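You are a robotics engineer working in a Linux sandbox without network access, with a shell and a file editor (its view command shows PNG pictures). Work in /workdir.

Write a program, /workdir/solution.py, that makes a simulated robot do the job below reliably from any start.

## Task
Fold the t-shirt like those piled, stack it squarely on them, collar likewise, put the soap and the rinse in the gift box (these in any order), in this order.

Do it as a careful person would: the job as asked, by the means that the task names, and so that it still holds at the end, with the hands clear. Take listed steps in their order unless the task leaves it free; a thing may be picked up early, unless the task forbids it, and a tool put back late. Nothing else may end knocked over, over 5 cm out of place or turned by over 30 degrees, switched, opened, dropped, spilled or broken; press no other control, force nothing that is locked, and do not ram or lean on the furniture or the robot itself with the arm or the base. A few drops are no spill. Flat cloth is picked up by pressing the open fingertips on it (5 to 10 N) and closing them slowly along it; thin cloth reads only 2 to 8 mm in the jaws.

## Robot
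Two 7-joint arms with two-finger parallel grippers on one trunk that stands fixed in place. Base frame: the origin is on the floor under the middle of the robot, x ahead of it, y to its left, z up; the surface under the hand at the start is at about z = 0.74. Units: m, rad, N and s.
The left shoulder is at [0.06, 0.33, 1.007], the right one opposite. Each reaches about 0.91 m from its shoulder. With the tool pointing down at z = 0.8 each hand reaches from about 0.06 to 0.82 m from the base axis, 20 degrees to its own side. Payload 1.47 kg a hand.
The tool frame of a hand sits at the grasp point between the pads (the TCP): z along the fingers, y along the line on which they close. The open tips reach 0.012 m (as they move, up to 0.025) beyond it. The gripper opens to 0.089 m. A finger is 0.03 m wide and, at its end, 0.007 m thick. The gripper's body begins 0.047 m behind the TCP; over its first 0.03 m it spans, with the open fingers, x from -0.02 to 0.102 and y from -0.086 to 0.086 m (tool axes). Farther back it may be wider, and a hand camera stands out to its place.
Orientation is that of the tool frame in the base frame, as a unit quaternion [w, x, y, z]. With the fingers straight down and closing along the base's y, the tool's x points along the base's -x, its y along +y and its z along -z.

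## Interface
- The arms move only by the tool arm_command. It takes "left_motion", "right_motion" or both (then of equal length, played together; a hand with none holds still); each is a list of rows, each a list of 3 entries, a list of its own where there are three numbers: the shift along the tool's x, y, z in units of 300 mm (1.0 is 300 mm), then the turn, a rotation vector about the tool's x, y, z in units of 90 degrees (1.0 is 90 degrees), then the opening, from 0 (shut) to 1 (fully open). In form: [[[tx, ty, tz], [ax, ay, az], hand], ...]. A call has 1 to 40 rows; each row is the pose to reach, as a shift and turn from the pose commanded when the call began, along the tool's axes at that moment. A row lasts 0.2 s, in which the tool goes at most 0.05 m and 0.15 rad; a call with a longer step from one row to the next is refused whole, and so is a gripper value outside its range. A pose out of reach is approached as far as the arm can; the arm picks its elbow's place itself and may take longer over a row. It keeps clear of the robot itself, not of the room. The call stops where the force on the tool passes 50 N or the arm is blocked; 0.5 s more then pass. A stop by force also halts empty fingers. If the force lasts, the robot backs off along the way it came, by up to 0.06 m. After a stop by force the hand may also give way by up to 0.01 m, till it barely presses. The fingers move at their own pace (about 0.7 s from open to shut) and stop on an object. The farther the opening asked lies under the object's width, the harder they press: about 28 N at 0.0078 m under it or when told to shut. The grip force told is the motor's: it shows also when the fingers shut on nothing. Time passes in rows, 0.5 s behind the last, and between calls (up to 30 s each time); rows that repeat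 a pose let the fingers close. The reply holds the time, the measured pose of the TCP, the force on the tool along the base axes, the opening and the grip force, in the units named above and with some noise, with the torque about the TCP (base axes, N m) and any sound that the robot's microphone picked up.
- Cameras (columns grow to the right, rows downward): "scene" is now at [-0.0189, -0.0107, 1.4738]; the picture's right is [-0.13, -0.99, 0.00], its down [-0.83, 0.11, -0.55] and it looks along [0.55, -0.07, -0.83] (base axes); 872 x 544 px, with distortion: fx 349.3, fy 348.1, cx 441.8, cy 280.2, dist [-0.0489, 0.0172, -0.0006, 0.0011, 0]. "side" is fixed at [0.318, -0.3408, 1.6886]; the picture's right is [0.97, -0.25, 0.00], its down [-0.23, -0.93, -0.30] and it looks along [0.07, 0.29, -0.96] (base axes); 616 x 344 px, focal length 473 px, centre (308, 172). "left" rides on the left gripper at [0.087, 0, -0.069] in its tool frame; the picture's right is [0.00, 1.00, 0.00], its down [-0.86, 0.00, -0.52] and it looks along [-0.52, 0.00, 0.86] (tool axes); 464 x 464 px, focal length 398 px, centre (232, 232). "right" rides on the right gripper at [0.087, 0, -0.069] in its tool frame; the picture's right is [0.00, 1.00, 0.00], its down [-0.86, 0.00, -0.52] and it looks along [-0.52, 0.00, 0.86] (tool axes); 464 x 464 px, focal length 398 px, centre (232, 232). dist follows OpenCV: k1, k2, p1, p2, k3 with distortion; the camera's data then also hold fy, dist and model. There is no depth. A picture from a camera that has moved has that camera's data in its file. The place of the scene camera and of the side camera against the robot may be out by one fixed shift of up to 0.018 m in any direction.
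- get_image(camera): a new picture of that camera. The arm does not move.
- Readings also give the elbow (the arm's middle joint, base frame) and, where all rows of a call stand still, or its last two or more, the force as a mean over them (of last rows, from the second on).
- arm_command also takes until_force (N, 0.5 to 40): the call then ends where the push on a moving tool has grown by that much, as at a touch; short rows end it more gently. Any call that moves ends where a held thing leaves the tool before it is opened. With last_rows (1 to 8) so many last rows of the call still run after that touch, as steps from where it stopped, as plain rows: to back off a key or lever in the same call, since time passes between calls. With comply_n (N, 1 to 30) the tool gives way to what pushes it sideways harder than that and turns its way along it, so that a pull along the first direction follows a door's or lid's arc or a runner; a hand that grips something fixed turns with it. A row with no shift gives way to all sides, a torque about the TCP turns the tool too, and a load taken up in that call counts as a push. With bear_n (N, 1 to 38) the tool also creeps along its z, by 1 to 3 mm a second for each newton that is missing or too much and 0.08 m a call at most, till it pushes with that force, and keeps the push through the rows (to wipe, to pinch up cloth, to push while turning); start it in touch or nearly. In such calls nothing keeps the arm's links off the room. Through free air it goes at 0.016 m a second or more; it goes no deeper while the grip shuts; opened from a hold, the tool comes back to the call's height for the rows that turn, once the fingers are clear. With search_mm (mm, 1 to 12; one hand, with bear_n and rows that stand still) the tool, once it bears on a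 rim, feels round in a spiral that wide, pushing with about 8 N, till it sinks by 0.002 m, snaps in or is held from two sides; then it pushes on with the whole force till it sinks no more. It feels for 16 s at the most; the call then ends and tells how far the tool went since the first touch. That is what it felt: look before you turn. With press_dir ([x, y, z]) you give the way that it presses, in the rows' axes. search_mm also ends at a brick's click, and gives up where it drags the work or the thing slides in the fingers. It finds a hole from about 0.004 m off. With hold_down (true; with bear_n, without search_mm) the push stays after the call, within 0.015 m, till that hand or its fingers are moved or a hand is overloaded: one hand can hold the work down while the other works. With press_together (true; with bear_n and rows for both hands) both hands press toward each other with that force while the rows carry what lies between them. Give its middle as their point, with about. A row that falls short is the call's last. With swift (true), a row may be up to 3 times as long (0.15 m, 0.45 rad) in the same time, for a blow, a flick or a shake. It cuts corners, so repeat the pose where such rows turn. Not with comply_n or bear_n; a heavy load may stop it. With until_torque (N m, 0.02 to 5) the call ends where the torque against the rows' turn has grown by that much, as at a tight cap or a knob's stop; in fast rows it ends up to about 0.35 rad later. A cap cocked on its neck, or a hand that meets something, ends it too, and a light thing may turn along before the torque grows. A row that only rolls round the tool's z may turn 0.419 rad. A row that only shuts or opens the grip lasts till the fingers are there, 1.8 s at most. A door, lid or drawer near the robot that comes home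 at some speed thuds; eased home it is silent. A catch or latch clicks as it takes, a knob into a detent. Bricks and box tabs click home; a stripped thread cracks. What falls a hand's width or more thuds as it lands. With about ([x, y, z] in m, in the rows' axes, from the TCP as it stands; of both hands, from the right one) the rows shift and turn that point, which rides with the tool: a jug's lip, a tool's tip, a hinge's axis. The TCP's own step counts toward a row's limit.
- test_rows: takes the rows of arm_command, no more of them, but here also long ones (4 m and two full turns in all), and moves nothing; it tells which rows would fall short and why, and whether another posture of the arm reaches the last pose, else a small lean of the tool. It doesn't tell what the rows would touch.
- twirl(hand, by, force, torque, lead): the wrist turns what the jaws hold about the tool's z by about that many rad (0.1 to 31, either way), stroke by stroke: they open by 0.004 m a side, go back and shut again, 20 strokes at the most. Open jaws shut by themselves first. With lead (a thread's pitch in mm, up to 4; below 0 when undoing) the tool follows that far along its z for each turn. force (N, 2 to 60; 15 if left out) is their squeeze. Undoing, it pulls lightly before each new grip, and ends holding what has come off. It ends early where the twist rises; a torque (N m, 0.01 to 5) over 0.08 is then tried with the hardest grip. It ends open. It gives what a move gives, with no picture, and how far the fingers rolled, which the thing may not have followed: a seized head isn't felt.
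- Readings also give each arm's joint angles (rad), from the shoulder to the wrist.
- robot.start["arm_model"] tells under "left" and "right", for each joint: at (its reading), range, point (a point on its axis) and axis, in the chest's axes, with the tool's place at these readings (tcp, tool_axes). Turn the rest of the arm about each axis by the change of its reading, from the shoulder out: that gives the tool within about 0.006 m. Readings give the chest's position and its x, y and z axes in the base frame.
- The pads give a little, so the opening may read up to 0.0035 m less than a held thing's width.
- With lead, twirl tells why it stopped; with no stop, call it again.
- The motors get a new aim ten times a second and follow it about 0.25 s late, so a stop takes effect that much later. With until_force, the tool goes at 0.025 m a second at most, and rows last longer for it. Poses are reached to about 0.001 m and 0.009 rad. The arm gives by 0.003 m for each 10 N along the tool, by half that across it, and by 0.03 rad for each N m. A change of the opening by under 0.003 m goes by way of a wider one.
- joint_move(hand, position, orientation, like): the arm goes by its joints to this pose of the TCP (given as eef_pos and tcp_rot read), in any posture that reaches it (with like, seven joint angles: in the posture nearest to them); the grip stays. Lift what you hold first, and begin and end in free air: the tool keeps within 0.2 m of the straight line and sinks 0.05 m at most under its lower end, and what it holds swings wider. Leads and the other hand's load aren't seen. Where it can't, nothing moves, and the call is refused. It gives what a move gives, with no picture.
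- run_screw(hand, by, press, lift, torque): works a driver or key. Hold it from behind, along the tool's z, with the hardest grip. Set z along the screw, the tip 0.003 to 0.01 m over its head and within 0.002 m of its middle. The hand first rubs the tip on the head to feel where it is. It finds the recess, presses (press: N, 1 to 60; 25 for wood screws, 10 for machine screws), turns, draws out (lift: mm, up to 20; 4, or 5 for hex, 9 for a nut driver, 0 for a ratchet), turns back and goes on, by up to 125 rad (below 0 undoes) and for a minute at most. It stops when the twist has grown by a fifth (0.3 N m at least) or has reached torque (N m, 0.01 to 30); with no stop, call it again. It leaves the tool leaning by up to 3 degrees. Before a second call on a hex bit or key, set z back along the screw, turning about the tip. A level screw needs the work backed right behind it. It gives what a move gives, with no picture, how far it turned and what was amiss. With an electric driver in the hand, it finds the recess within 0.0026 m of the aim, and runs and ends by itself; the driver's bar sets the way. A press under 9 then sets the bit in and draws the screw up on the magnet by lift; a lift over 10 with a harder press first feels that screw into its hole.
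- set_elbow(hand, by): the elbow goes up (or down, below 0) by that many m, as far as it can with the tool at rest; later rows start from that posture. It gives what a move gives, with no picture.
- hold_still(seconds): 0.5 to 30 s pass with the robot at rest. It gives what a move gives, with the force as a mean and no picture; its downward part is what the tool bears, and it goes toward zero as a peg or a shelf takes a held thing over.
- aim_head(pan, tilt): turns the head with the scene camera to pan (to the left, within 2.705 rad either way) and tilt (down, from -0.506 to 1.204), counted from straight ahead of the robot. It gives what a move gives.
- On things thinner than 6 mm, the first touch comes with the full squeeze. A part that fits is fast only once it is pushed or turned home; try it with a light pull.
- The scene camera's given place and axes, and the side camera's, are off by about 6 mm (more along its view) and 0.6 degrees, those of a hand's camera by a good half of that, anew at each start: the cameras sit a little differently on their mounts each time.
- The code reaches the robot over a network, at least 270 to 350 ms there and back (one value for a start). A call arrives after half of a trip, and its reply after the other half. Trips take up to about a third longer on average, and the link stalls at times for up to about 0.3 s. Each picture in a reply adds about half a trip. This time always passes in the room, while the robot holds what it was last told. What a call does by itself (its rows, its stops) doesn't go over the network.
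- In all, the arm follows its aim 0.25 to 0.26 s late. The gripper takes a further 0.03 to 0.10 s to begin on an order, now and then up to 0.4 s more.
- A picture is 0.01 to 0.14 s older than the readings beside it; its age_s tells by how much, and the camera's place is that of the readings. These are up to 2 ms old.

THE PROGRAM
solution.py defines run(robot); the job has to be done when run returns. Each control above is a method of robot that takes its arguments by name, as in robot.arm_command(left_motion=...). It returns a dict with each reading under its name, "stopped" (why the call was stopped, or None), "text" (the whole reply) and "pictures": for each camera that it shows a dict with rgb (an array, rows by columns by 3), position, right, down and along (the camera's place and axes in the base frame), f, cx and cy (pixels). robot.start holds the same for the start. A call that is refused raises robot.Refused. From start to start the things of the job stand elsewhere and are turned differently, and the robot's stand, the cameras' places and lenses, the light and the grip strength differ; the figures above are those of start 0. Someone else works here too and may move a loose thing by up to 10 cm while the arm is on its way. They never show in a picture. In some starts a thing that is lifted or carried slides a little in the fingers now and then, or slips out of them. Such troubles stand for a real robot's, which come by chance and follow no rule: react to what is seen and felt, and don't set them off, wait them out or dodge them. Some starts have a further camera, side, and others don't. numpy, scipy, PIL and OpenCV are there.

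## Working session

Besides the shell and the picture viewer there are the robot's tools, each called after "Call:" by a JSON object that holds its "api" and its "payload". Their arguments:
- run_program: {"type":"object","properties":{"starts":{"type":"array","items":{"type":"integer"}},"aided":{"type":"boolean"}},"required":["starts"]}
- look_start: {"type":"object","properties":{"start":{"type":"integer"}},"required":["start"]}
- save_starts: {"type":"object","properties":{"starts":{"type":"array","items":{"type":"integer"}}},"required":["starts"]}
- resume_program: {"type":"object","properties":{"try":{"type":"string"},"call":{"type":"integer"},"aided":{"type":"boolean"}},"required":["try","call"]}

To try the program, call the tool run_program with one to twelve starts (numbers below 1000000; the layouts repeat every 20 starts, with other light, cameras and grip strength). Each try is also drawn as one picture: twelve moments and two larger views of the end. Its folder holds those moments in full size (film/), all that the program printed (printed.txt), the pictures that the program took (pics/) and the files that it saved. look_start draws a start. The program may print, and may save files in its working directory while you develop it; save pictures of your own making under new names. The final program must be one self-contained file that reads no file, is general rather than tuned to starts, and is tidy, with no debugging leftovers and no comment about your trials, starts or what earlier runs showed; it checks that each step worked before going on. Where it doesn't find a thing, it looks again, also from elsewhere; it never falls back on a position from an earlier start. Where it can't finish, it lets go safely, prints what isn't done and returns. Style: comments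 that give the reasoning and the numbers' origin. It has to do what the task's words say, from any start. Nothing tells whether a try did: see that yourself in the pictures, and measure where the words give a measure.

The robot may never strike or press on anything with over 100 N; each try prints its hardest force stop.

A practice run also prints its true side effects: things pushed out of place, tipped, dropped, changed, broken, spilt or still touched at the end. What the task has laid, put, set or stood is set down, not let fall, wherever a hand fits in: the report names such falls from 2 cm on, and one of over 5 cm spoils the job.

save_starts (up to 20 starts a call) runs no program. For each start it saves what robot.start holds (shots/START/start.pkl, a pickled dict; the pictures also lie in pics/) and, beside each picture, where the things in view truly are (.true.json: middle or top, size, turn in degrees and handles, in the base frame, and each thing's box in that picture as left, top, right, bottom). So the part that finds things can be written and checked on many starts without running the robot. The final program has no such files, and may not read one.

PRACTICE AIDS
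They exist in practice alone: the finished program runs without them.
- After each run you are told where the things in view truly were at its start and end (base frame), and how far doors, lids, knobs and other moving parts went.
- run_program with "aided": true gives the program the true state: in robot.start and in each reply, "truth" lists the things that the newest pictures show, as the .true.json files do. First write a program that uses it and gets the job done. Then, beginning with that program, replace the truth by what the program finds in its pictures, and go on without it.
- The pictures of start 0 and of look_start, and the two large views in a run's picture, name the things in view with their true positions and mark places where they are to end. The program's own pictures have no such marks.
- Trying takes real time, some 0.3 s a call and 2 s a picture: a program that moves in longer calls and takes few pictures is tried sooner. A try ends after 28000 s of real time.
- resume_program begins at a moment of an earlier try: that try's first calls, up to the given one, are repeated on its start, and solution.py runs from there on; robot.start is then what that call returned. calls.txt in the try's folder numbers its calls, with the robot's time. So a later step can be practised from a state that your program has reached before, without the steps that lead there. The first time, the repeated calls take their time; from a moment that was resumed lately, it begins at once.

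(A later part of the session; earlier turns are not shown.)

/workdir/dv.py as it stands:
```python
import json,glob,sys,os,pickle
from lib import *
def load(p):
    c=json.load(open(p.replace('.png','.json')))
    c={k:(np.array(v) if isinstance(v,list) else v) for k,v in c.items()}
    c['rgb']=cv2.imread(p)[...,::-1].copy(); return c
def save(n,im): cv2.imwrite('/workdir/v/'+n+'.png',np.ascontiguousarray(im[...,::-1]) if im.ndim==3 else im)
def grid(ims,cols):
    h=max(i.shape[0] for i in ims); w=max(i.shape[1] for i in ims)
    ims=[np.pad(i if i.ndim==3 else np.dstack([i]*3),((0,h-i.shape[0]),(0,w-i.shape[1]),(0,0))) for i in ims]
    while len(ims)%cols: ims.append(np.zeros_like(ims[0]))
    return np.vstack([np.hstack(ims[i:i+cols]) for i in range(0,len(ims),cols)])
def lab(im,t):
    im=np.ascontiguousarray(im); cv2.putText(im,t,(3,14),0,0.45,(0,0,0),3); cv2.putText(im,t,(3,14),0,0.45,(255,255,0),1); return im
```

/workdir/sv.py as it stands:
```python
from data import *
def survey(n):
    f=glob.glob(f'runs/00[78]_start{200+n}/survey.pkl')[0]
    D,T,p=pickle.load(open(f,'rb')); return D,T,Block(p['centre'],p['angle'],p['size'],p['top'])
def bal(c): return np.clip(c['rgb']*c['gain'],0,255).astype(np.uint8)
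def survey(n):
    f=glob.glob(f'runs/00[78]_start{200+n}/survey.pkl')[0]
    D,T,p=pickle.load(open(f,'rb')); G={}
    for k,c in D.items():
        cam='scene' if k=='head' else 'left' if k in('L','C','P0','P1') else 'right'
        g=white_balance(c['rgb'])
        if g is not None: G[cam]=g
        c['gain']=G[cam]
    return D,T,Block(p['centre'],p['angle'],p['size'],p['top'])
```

```bash
cd /workdir; sed -n 241,470p src/g_shirt.py
```

```text
                    and all(self.room(point + 0.025 * inward + 0.012 * up) > 0.022 for point, inward, up in corners)):
                return corners
        return None

    def in_place(self, view, body):
        """Whether the shirt lies at the best lie with a straight hem; a hem that is turned up a little does no harm."""
        lie, hem = self.best_lie(), np.array([extent(view, body, 1, u)[0] for u in (-0.11, 0, 0.11)])
        off = lie.uv(body.at((0, hem[1]))) - (0, HEM_V)
        log('in place', hem, off)
        return (body.face == BACK and abs(wrap(body.angle - lie.angle)) < 0.3 and np.abs(off).max() < 0.055
                and hem.max() < -0.19 and body.at((0, COLLAR_V))[0] > self.bench.edge - 0.02)

    def spread(self):
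        """Works on the shirt until it lies flat on its front at the best lie; returns the view and the pose."""
        hem_lays = 0
        for _ in range(X.get('lays', 12)):
            view = self.look()
            body = BODY.find(view)
            log('fit', body, view.cloth.sum() * view.res ** 2)
            if body.misfit < 0.11 + 0.025 * hem_lays and self.in_place(view, body):
                return view, body
            corners = self.open_hem(view, body)
            laid = self.lay_by_hem(corners) if corners and self.misses < 3 else None
            if laid is None:
                self.shake_out(view)
            else:
                hem_lays, self.trailing = hem_lays + laid, None
        raise Trouble('the t-shirt would not lie flat')

    # ---- folding

    def fold_track(self, edge, end, land, lengthwise=False):
        """The Stops that take the cloth's rim at edge, with one finger beside it, and lay it on the point end.

        A hand that closes along the rim instead can lean out of the other arm's way."""
        way, reach, inset = unit(end - edge), norm(end - edge), PINCH_GAP / 2 - 0.006 + self.deeper()
        start, finish, closing = edge + inset * way, end - (inset + 0.002) * way, heading(way) + lengthwise * math.pi / 2
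        track = [Stop(xyz(start, TABLE + 0.002), closing, pinch=True, gap=PINCH_GAP, tilt=0 if lengthwise or self.misses else 0.045)]
        for angle in np.linspace(0, math.pi, 6)[1:]:
            # A flattened arc keeps the cloth slack, so that the part on the table is not dragged.
            s = ((1 - math.cos(angle)) / 2 + angle / math.pi) / 2
            height = 0.004 + land * s + 0.78 * math.sin(angle) * max(reach / 2 - inset, 0.015)
            track.append(Stop(xyz(start + s * (finish - start), TABLE + height), closing))
        return track + [Stop(xyz(finish + 0.04 * way, TABLE + land + 0.037), closing, gap=0.028)]

    def fold_over(self, choices, thick, force):
        """Makes the cheapest of the folds (tracks, extra cost)."""
        options = [(IMPOSSIBLE, None, None, -1)]
        for i, (tracks, extra) in enumerate(sorted(choices, key=lambda choice: choice[1])):
            if extra < cheapest(options)[0]:
                cost, ways, hands = plan(tracks, self.bench.blocks())
                options.append((cost + extra, ways, hands, extra))
        cost, ways, hands, extra = cheapest(options)
        log('fold plan', round(cost, 2), 'extra', extra, hands)
        if ways and self.pinch(ways[0], PINCH_GAP, thick, force):
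            if self.haul(*ways[1:-1], tag='fold'):
                return self.sweep_off(ways[-1])
            # After a slip the other hand goes to the nearer end of its arc.
            self.arms.move(min(amended(ways[0], z=TABLE + 0.012), ways[-2],
                               key=lambda goal: sum(norm(goal[h]['p'] - self.arms.tip(h)) for h in hands)), tag='rescue')
            self.let_go(hands)

    def loose_rim(self, view, pose, side, beyond, best, shifts):
        """A grip (u, v) near v = best where one side of the shirt reaches beyond a line, or None.

        Where the rim lies too near to the box or the pile, the grip moves along it or in from it."""
        trials = [(2 * inside + abs(shift) - 2 * side * u, (u - side * inside, best + shift))
                  for shift in shifts for u in [extent(view, pose, 0, best + shift)[int(side > 0)]] for inside in np.arange(0, 0.08, 0.005)]
        places = np.array([place for _, place in sorted(trials)])
        free = places[(side * places[:, 0] > beyond) & (self.room(pose.at(places - [side * 0.014, 0])) > 0.03)]
        return tuple(free[0]) if len(free) else None

    def fold_side(self, view, pose, side, crease):
        """Folds one side in at u = side * crease, by the sleeve and near the hem, and again what still stands out by much."""
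        def track(rim, lengthwise=False):
            return self.fold_track(pose.at(rim), pose.at((2 * side * crease - rim[0], rim[1])), 0.008, lengthwise)
        for margin in (0.025, 0.03, 0.035, 0.04, 0.04):
            uv = pose.uv(view.outline)
            low = uv[np.argmax(np.where(uv[:, 1] < -0.12, side * uv[:, 0] - 1.3 * uv[:, 1], -9)), 1] + 0.022
            high = np.clip(uv[np.argmax(np.where(np.abs(uv[:, 1] - 0.06) < 0.08, side * uv[:, 0], -9)), 1] - 0.012, 0.02, 0.10)
            sleeve = self.loose_rim(view, pose, side, crease + margin, high, np.arange(-0.06, 0.061, 0.006))
            hems = [(rim, 40 * up) for up in (0, 0.025, 0.05, 0.075)
                    for rim in [self.loose_rim(view, pose, side, crease + margin, low + up, np.arange(0, 0.025, 0.006))] if rim]
            choices = [([track(hem)], 30 + extra) for hem, extra in hems]
            if sleeve:
                choices += [([track(sleeve)], 20)] + [([track(hem), track(sleeve, lengthwise)], extra + X.get('lengthwise', 2) * lengthwise)
                                                      for hem, extra in hems for lengthwise in (False, True)]
            if not choices:
                break
            log('rims', np.round(hems[0][0], 3) if hems else None, sleeve and np.round(sleeve, 3), crease)
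            self.fold_over(choices, 0.004, 6)
            view = self.look()
            report(view, pose, 'side')
        return view

    def fold_half(self, view, pose):
        """Lays the collar end on the hem end, which turns the front up; less far where the arms would fall short."""
        for _ in range(4):
            middle = np.median([extent(view, pose, 0, v).mean() for v in (0.04, 0.08, 0.11)])
            target = np.median([extent(view, pose, 0, v).mean() for v in (-0.2, -0.16, -0.12)])
            hem, neck = extent(view, pose, 1, middle, 0.07)
            if neck - hem < 0.32:
                break
            mirror, choices = min(2 * (neck - FOLDED[0]), hem + neck), []
            for short, spacing in itertools.product((0, 0.015, 0.03, 0.05), (GRIP_SPACING - 0.012, GRIP_SPACING)):
                shoulders = [(middle + u, extent(view, pose, 1, middle + u)[1]) for u in (-spacing / 2, spacing / 2)]
                choices.append(([self.fold_track(pose.at((u, v)), pose.at((u - middle + target, mirror - v + short)), 0.014)
                                 for u, v in shoulders], 150 * short + 100 * (spacing - GRIP_SPACING + 0.012)))
            self.fold_over(choices, 0.009, 8)
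            self.spot = pose.at((0, -0.13))
            view = self.look(0.5)
            report(view, pose, 'half')
        return view

    def fold(self, leeway):
        """Folds the shirt in thirds and then in half; returns the packet, or None if it is not like the stock."""
        view, pose = self.spread()
        report(view, pose, 'flat')
        half = FOLDED[1] / 2
        first = -1
        view = self.fold_side(view, pose, first, half)
        shifted = HALVES[-first].refine(view, pose)
        log('shifted', shifted)
        if shifted.misfit < 0.25:
            pose = shifted
        done = np.median([first * extent(view, pose, 0, v)[int(first > 0)] for v in (-0.2, -0.12, -0.04, 0.04, 0.1)])
        view = self.fold_side(view, pose, -first, np.clip(FOLDED[1] - done, half - 0.015, half + 0.005))
        view = self.fold_half(view, pose)
        return self.packet(view, leeway)

    def packet(self, view, leeway):
        """The folded shirt as a Block headed toward its collar, if size, shape and face are those of the stock."""
        face, outline = STOCK.find(view, (FRONT,)), rectangle(view.outline, TABLE + PACKET_HEIGHT)
        angle = face.angle + wrap(outline.angle - face.angle, math.pi / 2)
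        local = Pose(outline.centre, angle, FRONT)
        across = np.median([extent(view, local, 0, v) for v in np.linspace(-0.08, 0.06, 6)], 0)
        lengthwise = np.array([np.median([extent(view, local, 1, u)[0] for u in (-0.05, 0, 0.05)]), extent(view, local, 1, 0, 0.07)[1]])
        packet = Block(local.at((across.mean(), lengthwise.mean())), angle, (np.ptp(lengthwise), np.ptp(across)), outline.top)
        stray = packet.distance(view.outline).max()
        log('packet', packet, face, 'stray', stray)
        if face.misfit < 0.3 * leeway and np.abs(packet.size - FOLDED).max() < 0.025 * leeway and stray < 0.025 * leeway:
            self.face = face.uv(packet.centre), packet.angle - face.angle
            return packet
        return None

    # ---- stacking

    def plan_carry(self, packet, angle, beyond, short):
        """The hands' ways with the packet, to lie at this heading and so much short of the pile's middle.

        It hangs down so far beyond the pile's far edge before it is drawn back over it."""
        pile, base, inset = self.bench.things['pile'], packet.top - PACKET_HEIGHT, CARRY_GAP / 2 - 0.007
        reach, turn = packet.size[0] - inset, wrap(angle - packet.angle)
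        grip = packet.centre - along(packet.angle) * (packet.size[0] / 2 - inset)
        goal = pile.centre - along(angle) * (packet.size[0] / 2 - inset + short - X.get('ahead', 0.008))
        rise = [xyz(grip + along(packet.angle) * reach * d, base + 0.002 + reach * h) for d, h in ((0, 0), (0.08, 0.3), (0.35, 0.8))]
        flight = [xyz(xy, pile.top + reach + 0.03) for xy in np.linspace(grip + 0.6 * reach * along(packet.angle),
                                                                         goal + (reach - 0.008 + beyond) * along(angle), 3)]
        arc = (((reach - 0.008 + beyond) / reach, 0.8), (0.65, 0.65), (0.25, 0.3), (0.08, 0.08)) if beyond else ((0.9, 0.97), (0.6, 0.78), (0.25, 0.42), (0.06, 0.1))
        fall = [xyz(goal + along(angle) * reach * d, pile.top + X.get('drop', 0.02) + reach * h) for d, h in (*arc, (0, 0.02), (-0.09, 0.17))]
        headings = packet.angle + turn * np.array([0, 0, 0, 0, 0.5] + [1] * 7)
        return plan([[Stop(point + xyz(side * GRIP_SPACING * left_of(along(a)), 0), a, *((True, CARRY_GAP, 0.2) if point is rise[0] else ()))
                      for point, a in zip(rise + flight + fall, headings)] for side in (0.5, -0.5)], self.bench.blocks())

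    def stack(self, packet):
        """Lifts the packet by the ends of its fold, which keeps it shut and flat, and draws it onto the pile.

        Where the far hand falls short, the packet is let down directly, then a little askew or short."""
        pile, options = self.bench.things['pile'], [(IMPOSSIBLE, None, None, None)]
        for (beyond, short, extra), skew in itertools.product(((0.03, 0, 0), (0, 0, 4), (0, 0.012, 9)), (0, -0.06, 0.06, -0.12, 0.12)):
            extra += 600 * skew ** 2
            if extra < cheapest(options)[0]:
                cost, ways, hands = self.plan_carry(packet, pile.angle + skew, beyond, short)
                options.append((cost + extra, ways, hands, (beyond, short, skew)))
        cost, ways, hands, what = cheapest(options)
        log('carry plan', round(cost, 2), hands, what)
        if not (ways and self.pinch(ways[0], CARRY_GAP, PACKET_HEIGHT)):
            return False
        if self.haul(*ways[1:6], tag='carry') and self.haul(*ways[6:-1], step=0.03, tag='lay'):
            # The fold is lowered until it bears, but not pressed: the stock slides easily on its board.
            if min(self.arms.force(hand)[2] for hand in hands) < 1.5:
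                self.arms.move(each(hands, by=[0, 0, -0.012]), step=0.002, until_force=1.5, tag='settle')
            self.arms.move(each(hands, gap=0.03), each(hands, by=[0, 0, 0.008]), ways[-1], step=0.02, tag='release')
            return True
        self.give_up_hold(hands)
        return False

    def packet_on_pile(self, packet, leeway):
        """Among the stock the packet has no outline of its own, so its spiral tells where it lies."""
        pile = self.bench.things['pile']
        z = pile.top + PACKET_HEIGHT - 0.005
        view = View(self.bench.look_down(pile.centre, 0.45, z=z), pile.centre, z=z)
        if not view.dyed().any():
            return None
        view.set_cloth(blobs(view.dyed())[0])
        face, (middle, skew) = STOCK.find(view, (FRONT,)), self.face
        laid = Block(face.at(middle), face.angle + skew, packet.size, pile.top + PACKET_HEIGHT)
        stray = np.minimum(pile.distance(view.outline), laid.distance(view.outline)).max()
        log('view', view)
        log('stacked', face, laid, 'off', (laid.centre - pile.centre) @ pile.axes.T, math.degrees(wrap(laid.angle - pile.angle)), 'stray', stray)
        return laid if face.misfit < 0.3 * leeway and stray < 0.025 * leeway else None

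    def on_table(self):
        self.spot = None
        return self.loose_cloth(self.bench.overview(TABLE + 0.02)) is not None

    def stack_squarely(self, packet, leeway):
        pile = self.bench.locate_pile()
        for lenience in (1, 1.25, 1.5):
            laid = self.stack(packet) or packet.top > pile.top
            if self.on_table():
                packet = self.packet(self.look(0.5), leeway)
            else:
                packet = self.packet_on_pile(packet, leeway) if laid else None
                if packet and max(norm(packet.centre - pile.centre) / 0.025, abs(wrap(packet.angle - pile.angle)) / 0.17) < lenience:
                    return True
            if packet is None:
                break
        return False

    def fold_and_stack(self):
        """A fold or a stack that fails the check is shaken open and done again, with a milder check each time."""
        for leeway in X.get('leeways', (1, 1.25, 1.5, 2)):
            if leeway > 1:
                pile = self.bench.things['pile']
                self.draw_out(self.look()) if self.on_table() else self.hang_from(xyz(pile.centre, pile.top))
            packet = self.fold(leeway)
            if packet and self.stack_squarely(packet, leeway):
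                return
        raise Trouble('the t-shirt would not come to lie folded on the pile')
```

```bash
cd /workdir; cp -r src old/v12 2>/dev/null; cat lg.sh; cat lays.py | head -40; grep -n "^view\|^fit\|^hem guesses\|^lay plan\|in place\|^packet\|^tips" runs/012_start377/log.txt | cut -c1-260 | sed -n '20,110p'
```

```text
grep -vE "\] look|^view|\] over|\] travel" /workdir/runs/$1/log.txt | sed 's/np.float64//g; s/array//g; s/, /,/g; s/ e=[0-9.]*//g; s/l=\[-*0.0,-*0.0\] //g; s/l:\[0.5,0.42,1.0\][^r]*r:/r:/; s/r:\[0.5,-0.42,1.0\].*//; s/^c=[0-9.-]*\[ *[0-9]*s /[/' | grep -v "^   >" | cut -c1-${2:-200}
import sys,re,glob
for d in sorted(glob.glob(f'runs/{sys.argv[1]}')):
    o=[];v=None
    for l in open(d+'/log.txt'):
        if l.startswith('view'): v=int(l.split()[1])
        if l.startswith('fit'): m=re.search(r',(-?1),misfit (\S*)\)',l); o.append(f"| {v}:{'B' if m[1]=='1' else 'F'}{m[2][1:4]}")
        if l.startswith('hem guesses'): o.append('/'.join(x[1:4] for x in re.findall(r'misfit (\S*)\)',l)))
        for k,c in (('hem [','H'),('tips','T'),('shoulders','S'),('flat','FLAT')):
            if l.startswith(k): o.append(c)
        if '] give up' in l: o.append('slip')
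        if '] release' in l and o and o[-1] in 'HTS': o.append('miss')
    print(d[-3:],' '.join(o))
174:hem guesses [(Pose([0.538, -0.3115],259.7,1,misfit 0.387), 0.22)]
175:tips ((array([ 0.355, -0.043]), array([ 0.905, -0.426]), 0.29394859075546265), (array([ 0.747, -0.195]), array([-0.367,  0.93 ]), 0.3069040775299072))
176:lay plan [np.float64(0.5), np.float64(0.5), np.float64(3.9), np.float64(4.1), np.float64(0.6), np.float64(0.8), np.float64(3.6), np.float64(3.6)]
192:view 8 [ 0.463 -0.191]
193:fit Pose([0.43, -0.1926],202.2,-1,misfit 0.626) 0.059104
194:hem guesses [(Pose([0.5537, -0.2637],340.6,1,misfit 0.371), 0.22), (Pose([0.4553, -0.3523],-90.1,-1,misfit 0.392), 0.42)]
196:lay plan [np.float64(2.7)]
209:view 9 [ 0.538 -0.116]
210:fit Pose([0.6081, -0.104],107.6,-1,misfit 0.495) 0.075292
211:hem guesses [(Pose([0.6827, -0.0093],60.3,-1,misfit 0.363), 0.22)]
212:tips ((array([ 0.758, -0.284]), array([-0.818,  0.575]), 0.3135702610015869), (array([ 0.436, -0.172]), array([0.928, 0.373]), 0.351094126701355))
213:lay plan [np.float64(1.5), np.float64(1.3), np.float64(0.4), np.float64(0.6), np.float64(1.8), np.float64(1.4), np.float64(0.5), np.float64(0.9)]
227:view 10 [ 0.45  -0.086]
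228:fit Pose([0.4145, -0.1445],165.7,1,misfit 0.138) 0.125532
229:hem guesses [(Pose([0.3989, -0.1248],162.7,1,misfit 0.271), 0.3), (Pose([0.3993, -0.1247],163.2,1,misfit 0.271), 0.22), (Pose([0.3732, -0.2365],-113.6,1,misfit 0.279), 0.42)]
231:lay plan [np.float64(1015.6), np.float64(1036.8), np.float64(1037.2), np.float64(1035.7), np.float64(1035.8), np.float64(1036.6), np.float64(1037.1), np.float64(1035.8), np.float64(1036.1), np.float64(1037.8), np.float64(1038.3), np.float64(1036.5), np.flo
232:tips ((array([ 0.698, -0.072]), array([-0.92 , -0.391]), 0.2960450053215027), (array([0.434, 0.094]), array([-0.196, -0.981]), 0.3741549253463745))
233:lay plan [np.float64(1021.9), np.float64(1022.0), np.float64(0.4), np.float64(0.4), np.float64(1022.1), np.float64(1022.1), np.float64(0.5), np.float64(0.7)]
247:view 11 [ 0.45  -0.146]
248:fit Pose([0.4062, -0.0871],222.2,1,misfit 0.298) 0.10191199999999999
249:hem guesses [(Pose([0.3769, -0.1007],179.8,1,misfit 0.341), 0.3), (Pose([0.2945, -0.0039],145.2,-1,misfit 0.333), 0.22), (Pose([0.2947, -0.0036],145.1,-1,misfit 0.333), 0.42)]
251:lay plan [np.float64(1009.7), np.float64(1032.6), np.float64(1033.0), np.float64(1029.9), np.float64(1030.1), np.float64(1032.8), np.float64(1033.2), np.float64(1030.1), np.float64(1030.3), np.float64(1033.8), np.float64(1034.4), np.float64(1030.7), np.flo
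252:tips ((array([ 0.332, -0.254]), array([0.885, 0.466]), 0.26707178354263306), (array([ 0.662, -0.138]), array([-0.955, -0.295]), 0.3286222219467163))
253:lay plan [np.float64(1.9), np.float64(2.3), inf, inf, np.float64(2.0), np.float64(2.6), inf, inf, np.float64(2.7), np.float64(3.0), inf, inf]
270:view 12 [ 0.47  -0.121]
271:fit Pose([0.4232, -0.1558],172.7,1,misfit 0.099) 0.12447599999999999
272:in place [-0.22  -0.248 -0.262] [-0.071  0.061]
273:hem guesses [(Pose([0.3965, -0.1509],164.3,1,misfit 0.343), 0.3), (Pose([0.4784, -0.2226],308.9,1,misfit 0.281), 0.22), (Pose([0.3828, -0.2465],-114.5,1,misfit 0.303), 0.42)]
275:lay plan [np.float64(0.3)]
288:view 13 [ 0.538 -0.116]
289:fit Pose([0.5164, -0.0648],115.4,1,misfit 0.107) 0.134016
290:in place [-0.229 -0.251 -0.284] [-0.176  0.106]
291:hem guesses [(Pose([0.5204, -0.0465],105.1,1,misfit 0.171), 0.3), (Pose([0.5511, -0.0401],98.4,-1,misfit 0.169), 0.22)]
293:lay plan [np.float64(1059.1), np.float64(1080.6), np.float64(1081.0), inf, inf, np.float64(1080.5), np.float64(1080.9), inf, inf, np.float64(1081.3), np.float64(1081.8), inf, inf]
294:tips ((array([ 0.284, -0.096]), array([0.957, 0.289]), 0.3328150808811188), (array([ 0.462, -0.324]), array([0.323, 0.946]), 0.36748871207237244))
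295:lay plan [np.float64(0.4), np.float64(0.5), np.float64(1.4), np.float64(1.3), np.float64(0.5), np.float64(0.7), np.float64(1.7), np.float64(1.4)]
310:view 14 [ 0.45  -0.086]
311:fit Pose([0.4227, -0.1516],163.6,1,misfit 0.216) 0.1117
312:hem guesses [(Pose([0.3907, -0.106],160.1,1,misfit 0.486), 0.3), (Pose([0.4713, -0.2203],303.1,1,misfit 0.281), 0.22), (Pose([0.4713, -0.2203],-56.9,1,misfit 0.281), 0.42)]
314:lay plan [np.float64(1.8)]
330:view 15 [ 0.538 -0.116]
331:fit Pose([0.617, -0.0564],22.7,1,misfit 0.084) 0.138188
332:in place [-0.253 -0.267 -0.28 ] [-0.043  0.359]
333:hem guesses [(Pose([0.6258, -0.0591],18.0,1,misfit 0.059), 0.3), (Pose([0.6257, -0.059],18.0,1,misfit 0.059), 0.22)]
335:lay plan [np.float64(1018.7), np.float64(20.4), np.float64(20.5), np.float64(21.3), np.float64(21.7), np.float64(20.5), np.float64(20.7), np.float64(21.4), np.float64(21.6)]
350:view 16 [ 0.45  -0.076]
351:fit Pose([0.4381, -0.0259],99.2,1,misfit 0.321) 0.10668799999999999
352:hem guesses [(Pose([0.4433, -0.0143],93.5,1,misfit 0.150), 0.22)]
354:lay plan [np.float64(1023.6), np.float64(20.8), np.float64(21.0), inf, inf, np.float64(20.9), np.float64(21.2), inf, inf, np.float64(21.7), np.float64(21.7), inf, inf]
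370:view 17 [ 0.45  -0.076]
371:fit Pose([0.4187, -0.0323],100.6,1,misfit 0.297) 0.107356
372:hem guesses [(Pose([0.4219, -0.0213],95.6,1,misfit 0.174), 0.3), (Pose([0.4218, -0.0215],95.6,1,misfit 0.174), 0.22)]
374:lay plan [np.float64(1020.5), np.float64(20.8), np.float64(20.9), inf, inf, np.float64(20.8), np.float64(21.1), inf, inf, np.float64(21.5), np.float64(21.5), inf, inf]
390:view 18 [ 0.45  -0.076]
391:fit Pose([0.4237, -0.0294],100.7,1,misfit 0.284) 0.109348
392:hem guesses [(Pose([0.4238, -0.0189],96.7,1,misfit 0.164), 0.3), (Pose([0.4239, -0.019],96.7,1,misfit 0.164), 0.22)]
394:lay plan [np.float64(1020.2), np.float64(20.9), np.float64(21.0), inf, inf, np.float64(20.9), np.float64(21.2), inf, inf, np.float64(1021.6), np.float64(1021.6), inf, inf]
```

```bash
cd /workdir; cat sheet.py; ls runs/012_start377 | head -50; cat fake.py | head -70
```

```text
import sys
from dv import *
run=sys.argv[1]; starts=sys.argv[2].split(','); S=int(sys.argv[3]) if len(sys.argv)>3 else 230; sel=sys.argv[4] if len(sys.argv)>4 else ':'
rows=[]
for s in starts:
    fs=eval('sorted(glob.glob(f"runs/{run}_start{s}/view*.png"))['+sel+']')
    rows.append([lab(cv2.resize(cv2.imread(f)[30:-30,30:-30,::-1],(S,S),interpolation=cv2.INTER_AREA),s+':'+f[-6:-4]) for f in fs])
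n=max(map(len,rows)); z=np.zeros((S,S,3),np.uint8)
save('a',grid([im for r in rows for im in r+[z]*(n-len(r))],n))
calls.txt
film
film.png
log.txt
pics
printed.txt
solution.py
view00.pkl
view00.png
view01.pkl
view01.png
view02.pkl
view02.png
view03.pkl
view03.png
view04.pkl
view04.png
view05.pkl
view05.png
view06.pkl
view06.png
view07.pkl
view07.png
view08.pkl
view08.png
view09.pkl
view09.png
view10.pkl
view10.png
view11.pkl
view11.png
view12.pkl
view12.png
view13.pkl
view13.png
view14.pkl
view14.png
view15.pkl
view15.png
view16.pkl
view16.png
view17.pkl
view17.png
view18.pkl
view18.png
# kinematic dry run with canned pictures, to catch plain bugs
import sys,pickle,os,json
from sv import *
class Fake:
    class Refused(Exception): pass
    def __init__(s,start):
        s.start=pickle.load(open(f'/workdir/shots/{start}/start.pkl','rb')); s.r=dict(s.start); s.r['stopped']=None; s.width=0.004
    def aim_head(s,**k): return s.r
    def joint_move(s,**k): return s.r
    def arm_command(s,**k):
        r=dict(s.r,stopped=None,text='')
        for h in HANDS:
            if h+'_motion' not in k: continue
            m=k[h+'_motion']; assert len(m)<=40
            w,x,y,z=r[h+'_tcp_rot']; R=Rotation.from_quat([x,y,z,w]); pp=np.zeros(3); pr=Rotation.identity(); f=3 if k.get('swift') else 1
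            for t,a,g in m:
                t=np.array(t)*0.3; q=Rotation.from_rotvec(np.array(a)*math.pi/2)
                assert norm(t-pp)<=0.05*f and (pr.inv()*q).magnitude()<=0.15*f; pp,pr=t,q
            r[h+'_eef_pos']=(np.array(r[h+'_eef_pos'])+R.apply(pp)).tolist(); q=(R*pr).as_quat(); r[h+'_tcp_rot']=[q[3],*q[:3]]; r[h+'_finger_gap']=max(g*0.089,s.width); n=len(m)
        r['t']+=0.2*n+0.8; s.r=r; return r
def setup(n):
    D,T,p=survey(n); r=Fake(n); b=Bench(r)
    b.things['pile']=Block(p.centre,p.angle,FOLDED+0.01,0.812)
    for name in ('soap','rinse'): b.things[name]=FINDERS[name](D[name],np.array(T[name]['centre'][:2]),0.16)
    b.things['gift box']=find_box(D['R'],(0.5,-0.33),0.33) or find_box(D['C'],(0.5,0),0.33)
    b.edge={16:0.35,2:.3,7:.3,9:.3,14:.3,1:.25,3:.25,12:.25,18:.25}.get(n,0.2)
    b.beside_box=View(D['R'],(0.5,-0.33))
    b.lane=b.lane_beside(b.things['gift box'])
    b.arms.move(each(HANDS, z=1.05, yaw=math.pi)); b.park()
    return r,b,D,T
def cam_of(f):
    cam=pickle.load(open(f,'rb'))[0]; g=white_balance(cam['rgb']); cam['gain']=g if g is not None else cam_of.g; cam_of.g=cam['gain']; return cam
if __name__=='__main__':
    os.makedirs('/tmp/f',exist_ok=True)
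    r,b,D,T=setup(8); cams=[cam_of(f) for f in sorted(glob.glob('runs/006_start48/view*.pkl'))]
    c=np.array([0.503,-0.003,0]); M=np.diag([-1.,-1,1])
    for cam in cams:
        cam['position']=c+M@(cam['position']-c)
        for k in ('right','down','along'): cam[k]=M@cam[k]
    os.chdir('/tmp/f'); open('log.txt','w')
    sh=Shirt(b); i=[0]
    b.picture=lambda c: D['head'] if c=='scene' else cams[min(i[0],6)]
    orig=Shirt.pinch
    def pinch(s,*a,**k): i[0]+=1; return orig(s,*a,**k)
    Shirt.pinch=pinch; b.locate_pile=lambda:b.things['pile']; sh.on_table=lambda:False
    X['leeways']=(1,)
    try: sh.fold_and_stack()
    except Trouble as t: print(t)
    sh.stack(Block((0.62,0),0.1,FOLDED,TABLE+0.018))
    sh.hang_from(xyz(b.things['pile'].centre,0.812))
    i[0]=0; sh.draw_out(sh.look())
    b.locate=lambda n:b.things[n]
    print(move_box(b,b.things['gift box'].centre+[0,-0.08]))
    for name,w in (('soap',0.04),('rinse',0.035)):
        g=Gift(b,name); b.picture=lambda c:D[name]; r.width=w; g.put_aside(sh.work_zone()); g.pack(); print(g.packed())
```

```bash
cd /workdir; python - <<E
from dv import *
fs=sorted(glob.glob("runs/012_start377/view*.png"))[7:19]
save('a',grid([lab(cv2.resize(cv2.imread(f)[...,::-1],(300,300),interpolation=cv2.INTER_AREA),f[-6:-4]) for f in fs],4))
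E
sed -n '330,370p' runs/012_start377/log.txt | grep -v "travel" | cut -c1-230
```

```text
view 15 [ 0.538 -0.116]
fit Pose([0.617, -0.0564],22.7,1,misfit 0.084) 0.138188
in place [-0.253 -0.267 -0.28 ] [-0.043  0.359]
hem guesses [(Pose([0.6258, -0.0591],18.0,1,misfit 0.059), 0.3), (Pose([0.6257, -0.059],18.0,1,misfit 0.059), 0.22)]
hem [(array([0.328, 0.008]), array([ 0.28, -0.96]), array([0.96, 0.28])), (array([ 0.412, -0.294]), array([-0.281,  0.96 ]), array([0.96 , 0.281]))] Pose([0.456, -0.1163],180.0,1,misfit 0.000)
lay plan [np.float64(1018.7), np.float64(20.4), np.float64(20.5), np.float64(21.3), np.float64(21.7), np.float64(20.5), np.float64(20.7), np.float64(21.4), np.float64(21.6)]
c=0.10[ 1874s t=716.4] touch  l:[0.34, -0.012, 0.75] y=1.85 l=[0.0, 0.0] g=0.0400 F=[0.2, 0.2, -0.6] e=0.04 r:[0.412, -0.272, 0.75] y=1.86 l=[0.0, 0.0] g=0.0403 F=[-0.7, -0.5, 2.5] e=0.00
c=0.10[ 1882s t=718.6] pinch  l:[0.347, -0.013, 0.743] y=1.86 l=[-0.0, -0.01] g=0.0037 F=[1.0, 0.9, 5.5] e=0.04 r:[0.414, -0.272, 0.751] y=1.86 l=[0.01, 0.0] g=0.0032 F=[0.6, 0.8, 6.9] e=0.01
c=0.06[ 1899s t=723.0] lift  l:[0.322, -0.116, 1.19] y=3.14 l=[0.0, -0.15] g=0.0037 F=[-0.5, -0.7, -0.3] e=0.02 r:[0.578, -0.116, 1.19] y=3.14 l=[0.18, 0.24] g=0.0032 F=[0.5, 0.3, 0.0] e=0.01
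c=0.06[ 1906s t=725.0] stretch STOP l:[0.303, -0.118, 1.185] y=3.14 l=[0.0, -0.15] g=0.0037 F=[1.1, 0.3, 0.0] e=0.01 r:[0.596, -0.115, 1.184] y=3.14 l=[0.18, 0.23] g=0.0032 F=[-2.3, 0.6, 0.3] e=0.02
   > stopped in row 1 (left hand): the force on the tool changed by as much as was asked; the commanded pose now lies on the row's line, as far along as the tool got
c=0.03[ 1924s t=729.9] lay  l:[0.308, -0.256, 0.752] y=3.14 l=[0.0, 0.0] g=0.0037 F=[1.4, 0.2, 0.2] e=0.06 r:[0.592, -0.256, 0.752] y=3.14 l=[0.0, 0.0] g=0.0032 F=[0.0, 0.0, -0.5] e=0.05
c=0.03[ 1931s t=732.0] sweep  l:[0.308, -0.256, 0.785] y=3.14 l=[-0.02, -0.15] g=0.0277 F=[0.4, 0.6, -0.5] e=0.07 r:[0.592, -0.256, 0.785] y=3.14 l=[0.0, 0.0] g=0.0281 F=[0.9, -0.6, 0.0] e=0.05
view 16 [ 0.45  -0.076]
fit Pose([0.4381, -0.0259],99.2,1,misfit 0.321) 0.10668799999999999
hem guesses [(Pose([0.4433, -0.0143],93.5,1,misfit 0.150), 0.22)]
hem [(array([ 0.314, -0.272]), array([0.996, 0.092]), array([-0.092,  0.996])), (array([ 0.614, -0.28 ]), array([-1.   ,  0.004]), array([0.004, 1.   ]))] Pose([0.456, -0.1163],180.0,1,misfit 0.000)
lay plan [np.float64(1023.6), np.float64(20.8), np.float64(21.0), inf, inf, np.float64(20.9), np.float64(21.2), inf, inf, np.float64(21.7), np.float64(21.7), inf, inf]
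c=0.03[ 1950s t=757.9] touch  l:[0.335, -0.264, 0.75] y=3.23 l=[0.18, 0.02] g=0.0399 F=[0.7, 0.7, 2.5] e=0.07 r:[0.592, -0.274, 0.75] y=3.14 l=[-0.06, 0.0] g=0.0401 F=[-0.7, -0.8, -0.1] e=0.05
c=0.04[ 1958s t=760.2] pinch  l:[0.332, -0.265, 0.752] y=3.24 l=[0.18, 0.01] g=0.0041 F=[0.6, -1.1, 5.6] e=0.07 r:[0.592, -0.273, 0.748] y=3.14 l=[-0.06, 0.0] g=0.0033 F=[1.8, 0.2, 5.7] e=0.05
c=0.03[ 1974s t=764.4] lift  l:[0.322, -0.116, 1.19] y=3.14 l=[0.0, -0.15] g=0.0041 F=[0.0, -0.5, -0.5] e=0.04 r:[0.578, -0.116, 1.19] y=3.14 l=[0.18, 0.24] g=0.0033 F=[0.0, -0.2, -1.1] e=0.02
c=0.06[ 1981s t=766.0] stretch STOP SHORT l:[0.312, -0.116, 1.186] y=3.14 l=[-0.0, -0.14] g=0.0041 F=[2.2, 0.9, -0.3] e=0.04 r:[0.588, -0.116, 1.186] y=3.14 l=[0.18, 0.24] g=0.0033 F=[-2.8, -0.2, -0.4] e=0.02
   > stopped in row 1 (right hand): the force on the tool changed by as much as was asked; the commanded pose now lies on the row's line, as far along as the tool got
c=0.02[ 2004s t=771.0] lay  l:[0.316, -0.256, 0.752] y=3.14 l=[0.0, 0.0] g=0.0041 F=[0.9, -0.1, 0.4] e=0.10 r:[0.584, -0.256, 0.752] y=3.14 l=[0.0, 0.0] g=0.0033 F=[-0.5, -0.7, -0.3] e=0.05
c=0.02[ 2012s t=773.8] sweep  l:[0.316, -0.256, 0.785] y=3.14 l=[-0.02, -0.15] g=0.0280 F=[0.4, 0.1, -0.5] e=0.11 r:[0.584, -0.256, 0.785] y=3.14 l=[0.0, 0.0] g=0.0285 F=[-0.1, 0.4, 0.3] e=0.05
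view 17 [ 0.45  -0.076]
```

View /workdir/v/a.png

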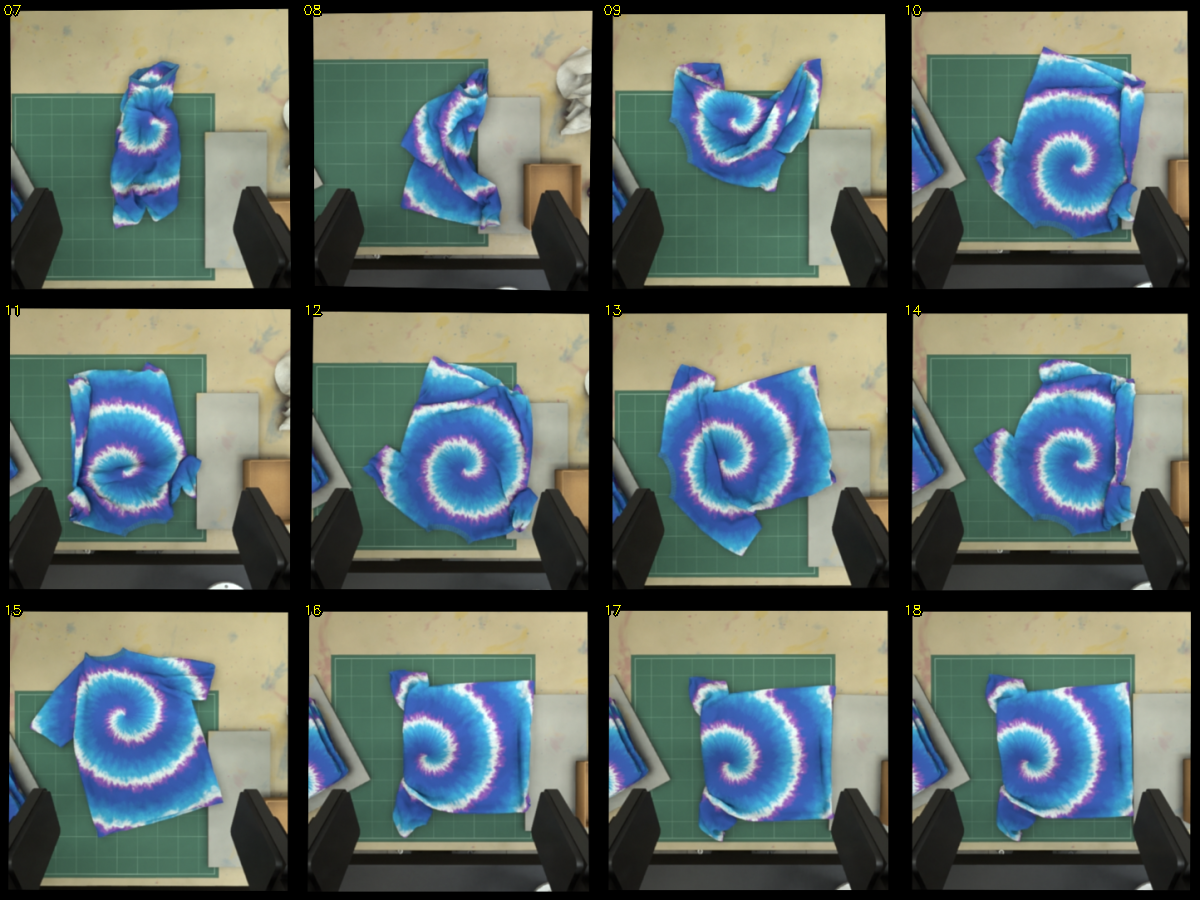

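```bash
cd /workdir; cat folds.py; python folds.py 012 | cut -c1-220
```

```text
import sys,re,glob,ast
for d in sorted(glob.glob(f'runs/{sys.argv[1]}_start*')):
    L=open(d+'/log.txt').read().replace('np.float64','').replace('array','').split('\n'); out=[]; cur=None
    for i,l in enumerate(L):
        if l.startswith('packet') and len(sys.argv)<3: break
        if l.startswith('rims'): rims=l[5:]
        if l.startswith('fold plan'): cur=[re.sub(r'\s+',' ',re.sub(r'(\.\d{3})\d+',r'\1',rims)) if rims else 'HALF','x%.1f'%float(l.split()[4]),'c'+l.split()[2]]; rims=None
        if cur and '] pinch' in l: cur.append(' '.join(f'{h}:z{z} l{float(a):.2f},{float(b):.2f} g{float(g)*1000:.1f}' for h,z,a,b,g in re.findall(r'([lr]):\[[^,]*, [^,]*, ([^]]*)\] y=\S* l=\[([^,]*), ([^]]*)\] g=(\S*)',l) if float(z)<0.9).replace('z0.','z'))
        if cur and l.startswith(('side','half')):
            u=ast.literal_eval(L[i+1].split('u: ')[1]); 
            print(d[-3:],' '.join(cur),'|',' '.join('%d:%d'%tuple(u[v]) for v in (-0.24,-0.12,0,0.06,0.11)) if l.startswith('side') else ''); cur=None
321 [-0.162 -0.248] [-0.208 0.059] 0.094 x2.0 c3.1 | -162:160 -159:163 -204:208 -223:229 -167:167
321 [-0.162 -0.246] [-0.208 0.059] 0.094 x1.0 c2.51 l:z747 l0.37,0.00 g4.1 r:z744 l0.01,0.00 g4.7 | -68:164 -71:167 -76:222 -75:237 -77:159
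321 [ 0.158 -0.241] [0.219 0.028] 0.099 x5.0 c10.35 l:z745 l-0.24,-0.05 g3.2 r:z747 l-0.00,0.36 g3.8 | -60:100 -85:80 -109:47 -115:33 -123:27
321 HALF x0.0 c0.82 l:z743 l0.05,-0.05 g3.3 r:z744 l0.05,0.06 g3.0 | 
323 [-0.16 -0.242] [-0.205 0.02 ] 0.094 x2.0 c3.04 l:z747 l-0.00,-0.30 g6.1 r:z742 l0.01,0.04 g2.8 | -94:148 -73:161 -48:220 -40:235 -35:187
323 [ 0.155 -0.241] [0.221 0.047] 0.099 x3.0 c9.29 l:z743 l0.06,-0.05 g4.2 r:z747 l0.35,-0.07 g4.1 | -75:88 -70:86 -63:84 -63:84 -60:84
323 HALF x0.0 c0.62 l:z745 l0.04,-0.07 g3.8 r:z744 l0.04,-0.01 g2.5 | 
326 [-0.161 -0.231] [-0.215 0.06 ] 0.094 x2.0 c3.44 l:z747 l0.01,-0.37 g4.4 r:z743 l0.00,0.04 g3.6 | -76:151 -66:158 -58:226 -53:239 -47:161
326 [ 0.152 -0.245] [0.234 0.04 ] 0.099 x20.0 c24.05 l:z743 l0.05,-0.03 g3.8 | -73:103 -66:98 -59:93 -55:93 -48:92
326 HALF x0.0 c0.79 l:z744 l0.06,-0.07 g3.3 r:z744 l0.05,0.01 g3.1 | 
327 [-0.157 -0.249] [-0.235 0.027] 0.094 x20.0 c20.05 r:z744 l0.01,0.05 g2.4 | -115:161 -103:159 -96:207 -97:235 -97:199
327 [ 0.161 -0.234] [0.241 0.048] 0.094 x4.0 c5.39 l:z743 l0.00,-0.00 g3.5 r:z746 l0.30,-0.05 g3.0 | -106:80 -107:57 -110:38 -115:30 -119:25
327 HALF x0.0 c1.14 l:z743 l0.05,-0.06 g0.0 r:z744 l0.05,0.00 g2.0 | 
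327 HALF x0.0 c0.96 l:z743 l0.00,-0.06 g6.3 r:z744 l-0.00,0.06 g3.3 | 
336 [-0.16 -0.245] [-0.207 0.059] 0.094 x20.0 c20.04 | -161:165 -161:164 -207:210 -218:241 -162:187
336 [-0.161 -0.242] [-0.206 0.056] 0.094 x20.0 c20.03 | -160:164 -162:164 -206:211 -217:242 -165:190
336 [-0.16 -0.243] [-0.207 0.063] 0.094 x20.0 c20.03 r:z745 l0.00,0.00 g4.7 | -131:160 -118:165 -86:211 -83:241 -83:190
336 [-0.156 -0.203] None 0.094 x30.0 c30.55 r:z743 l0.11,0.06 g2.7 | -63:165 -92:165 -90:213 -87:241 -85:184
336 [ 0.166 -0.242] [0.237 0.043] 0.097 x20.0 c22.4 l:z746 l-0.23,-0.05 g2.7 | -66:122 -97:100 -101:85 -101:82 -101:80
336 HALF x0.0 c1.96 l:z744 l0.05,-0.05 g0.0 r:z744 l0.05,0.06 g2.3 | 
336 HALF x0.0 c1.58 l:z745 l0.00,-0.06 g0.0 r:z744 l-0.01,0.06 g2.6 | 
336 HALF x0.0 c1.31 l:z745 l0.02,-0.07 g2.0 r:z745 l-0.01,0.06 g4.1 | 
348 [-0.146 -0.181] [-0.198 0.023] 0.094 x3.0 c6.13 l:z749 l0.00,-0.35 g6.4 r:z744 l-0.11,0.05 g2.3 | -71:151 -62:170 -25:239 -25:257 -22:180
348 [ 0.164 -0.198] [0.222 0.069] 0.099 x5.0 c7.14 l:z744 l-0.01,-0.12 g3.6 r:z746 l0.29,-0.08 g3.0 | -74:-16 -74:76 -75:53 -90:39 -89:30
348 HALF x0.0 c0.6 l:z744 l0.05,-0.01 g4.0 r:z742 l0.05,0.06 g2.4 | 
349 [-0.149 -0.24 ] [-0.221 0.041] 0.094 x20.0 c20.04 | -150:157 -160:162 -211:202 -238:197 -195:173
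349 [-0.15 -0.239] [-0.218 0.044] 0.094 x20.0 c20.03 r:z753 l0.00,0.00 g4.2 | -127:158 -103:163 -82:205 -81:200 -80:174
349 [-0.147 -0.198] None 0.094 x30.0 c30.03 r:z742 l0.01,0.04 g3.4 | -97:152 -99:159 -89:203 -85:198 -80:172
349 [ 0.158 -0.24 ] [0.202 0.02 ] 0.097 x0.0 c1.36 l:z744 l0.06,-0.06 g3.9 r:z745 l0.29,-0.06 g3.9 | -76:99 -92:83 -101:74 -104:71 -107:76
349 HALF x0.0 c2.72 l:z745 l0.04,-0.18 g0.0 r:z744 l0.05,-0.11 g2.5 | 
349 HALF x0.0 c1.69 l:z746 l-0.01,-0.17 g4.6 r:z744 l-0.00,-0.07 g3.6 | 
350 [-0.148 -0.223] [-0.18 0.045] 0.094 x2.0 c5.19 l:z75 l0.03,-0.37 g5.4 r:z744 l-0.00,0.04 g3.5 | -73:166 -59:178 -24:231 -16:221 -22:174
350 [ 0.154 -0.247] [0.222 0.028] 0.099 x0.0 c1.41 l:z743 l-0.06,-0.04 g3.0 r:z746 l0.30,-0.04 g3.2 | -71:87 -82:80 -79:75 -79:71 -78:70
350 HALF x0.0 c1.04 l:z744 l0.05,-0.18 g1.8 r:z744 l0.05,-0.12 g2.2 | 
372 [-0.157 -0.24 ] [-0.216 0.06 ] 0.094 x0.0 c1.35 l:z747 l0.01,-0.37 g4.2 r:z742 l0.01,0.04 g2.8 | -90:142 -73:158 -55:237 -51:231 -42:162
372 [ 0.154 -0.243] [0.227 0.043] 0.099 x3.0 c7.05 l:z744 l-0.01,-0.11 g3.4 r:z747 l0.36,-0.07 g3.1 | -78:95 -80:61 -83:47 -86:36 -87:36
372 HALF x0.0 c0.64 l:z743 l0.05,-0.07 g3.8 r:z742 l0.05,0.06 g2.0 | 
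375 [-0.152 -0.23 ] [-0.183 0.033] 0.094 x0.0 c1.42 l:z75 l0.02,-0.36 g6.5 r:z743 l-0.00,0.05 g4.0 | -60:147 -58:165 -31:220 -20:210 -20:192
375 [ 0.154 -0.241] [0.202 0.02 ] 0.099 x0.0 c2.11 l:z743 l-0.01,-0.05 g2.9 r:z747 l0.03,0.36 g3.9 | -66:81 -78:77 -79:54 -88:46 -93:45
375 HALF x0.0 c0.64 l:z742 l0.05,-0.06 g3.3 r:z744 l0.05,0.06 g3.9 | 
377 [-0.168 -0.237] [-0.199 0.033] 0.094 x0.0 c3.81 l:z757 l0.01,-0.36 g3.7 r:z742 l0.01,0.05 g3.9 | -77:139 -69:155 -60:214 -54:204 -46:140
377 [ 0.157 -0.238] [0.211 0.045] 0.099 x0.0 c1.56 l:z742 l-0.00,-0.04 g2.3 r:z746 l0.36,-0.08 g3.1 | -57:94 -67:91 -74:87 -73:90 -70:92
377 HALF x0.0 c1.08 l:z746 l0.04,-0.07 g3.5 r:z743 l0.05,0.05 g3.6 | 
379 [-0.16 -0.241] [-0.21 0.066] 0.094 x0.0 c1.39 l:z747 l0.01,-0.36 g3.7 r:z742 l0.00,0.05 g3.1 | -65:149 -59:165 -49:229 -42:238 -33:153
379 [ 0.151 -0.247] [0.218 0.05 ] 0.099 x1.0 c3.81 l:z742 l0.00,-0.05 g3.0 r:z747 l0.01,0.36 g3.9 | -71:87 -77:72 -76:56 -77:45 -77:41
379 HALF x0.0 c0.52 l:z742 l0.05,-0.06 g4.9 r:z743 l0.05,0.00 g2.6 | 
```

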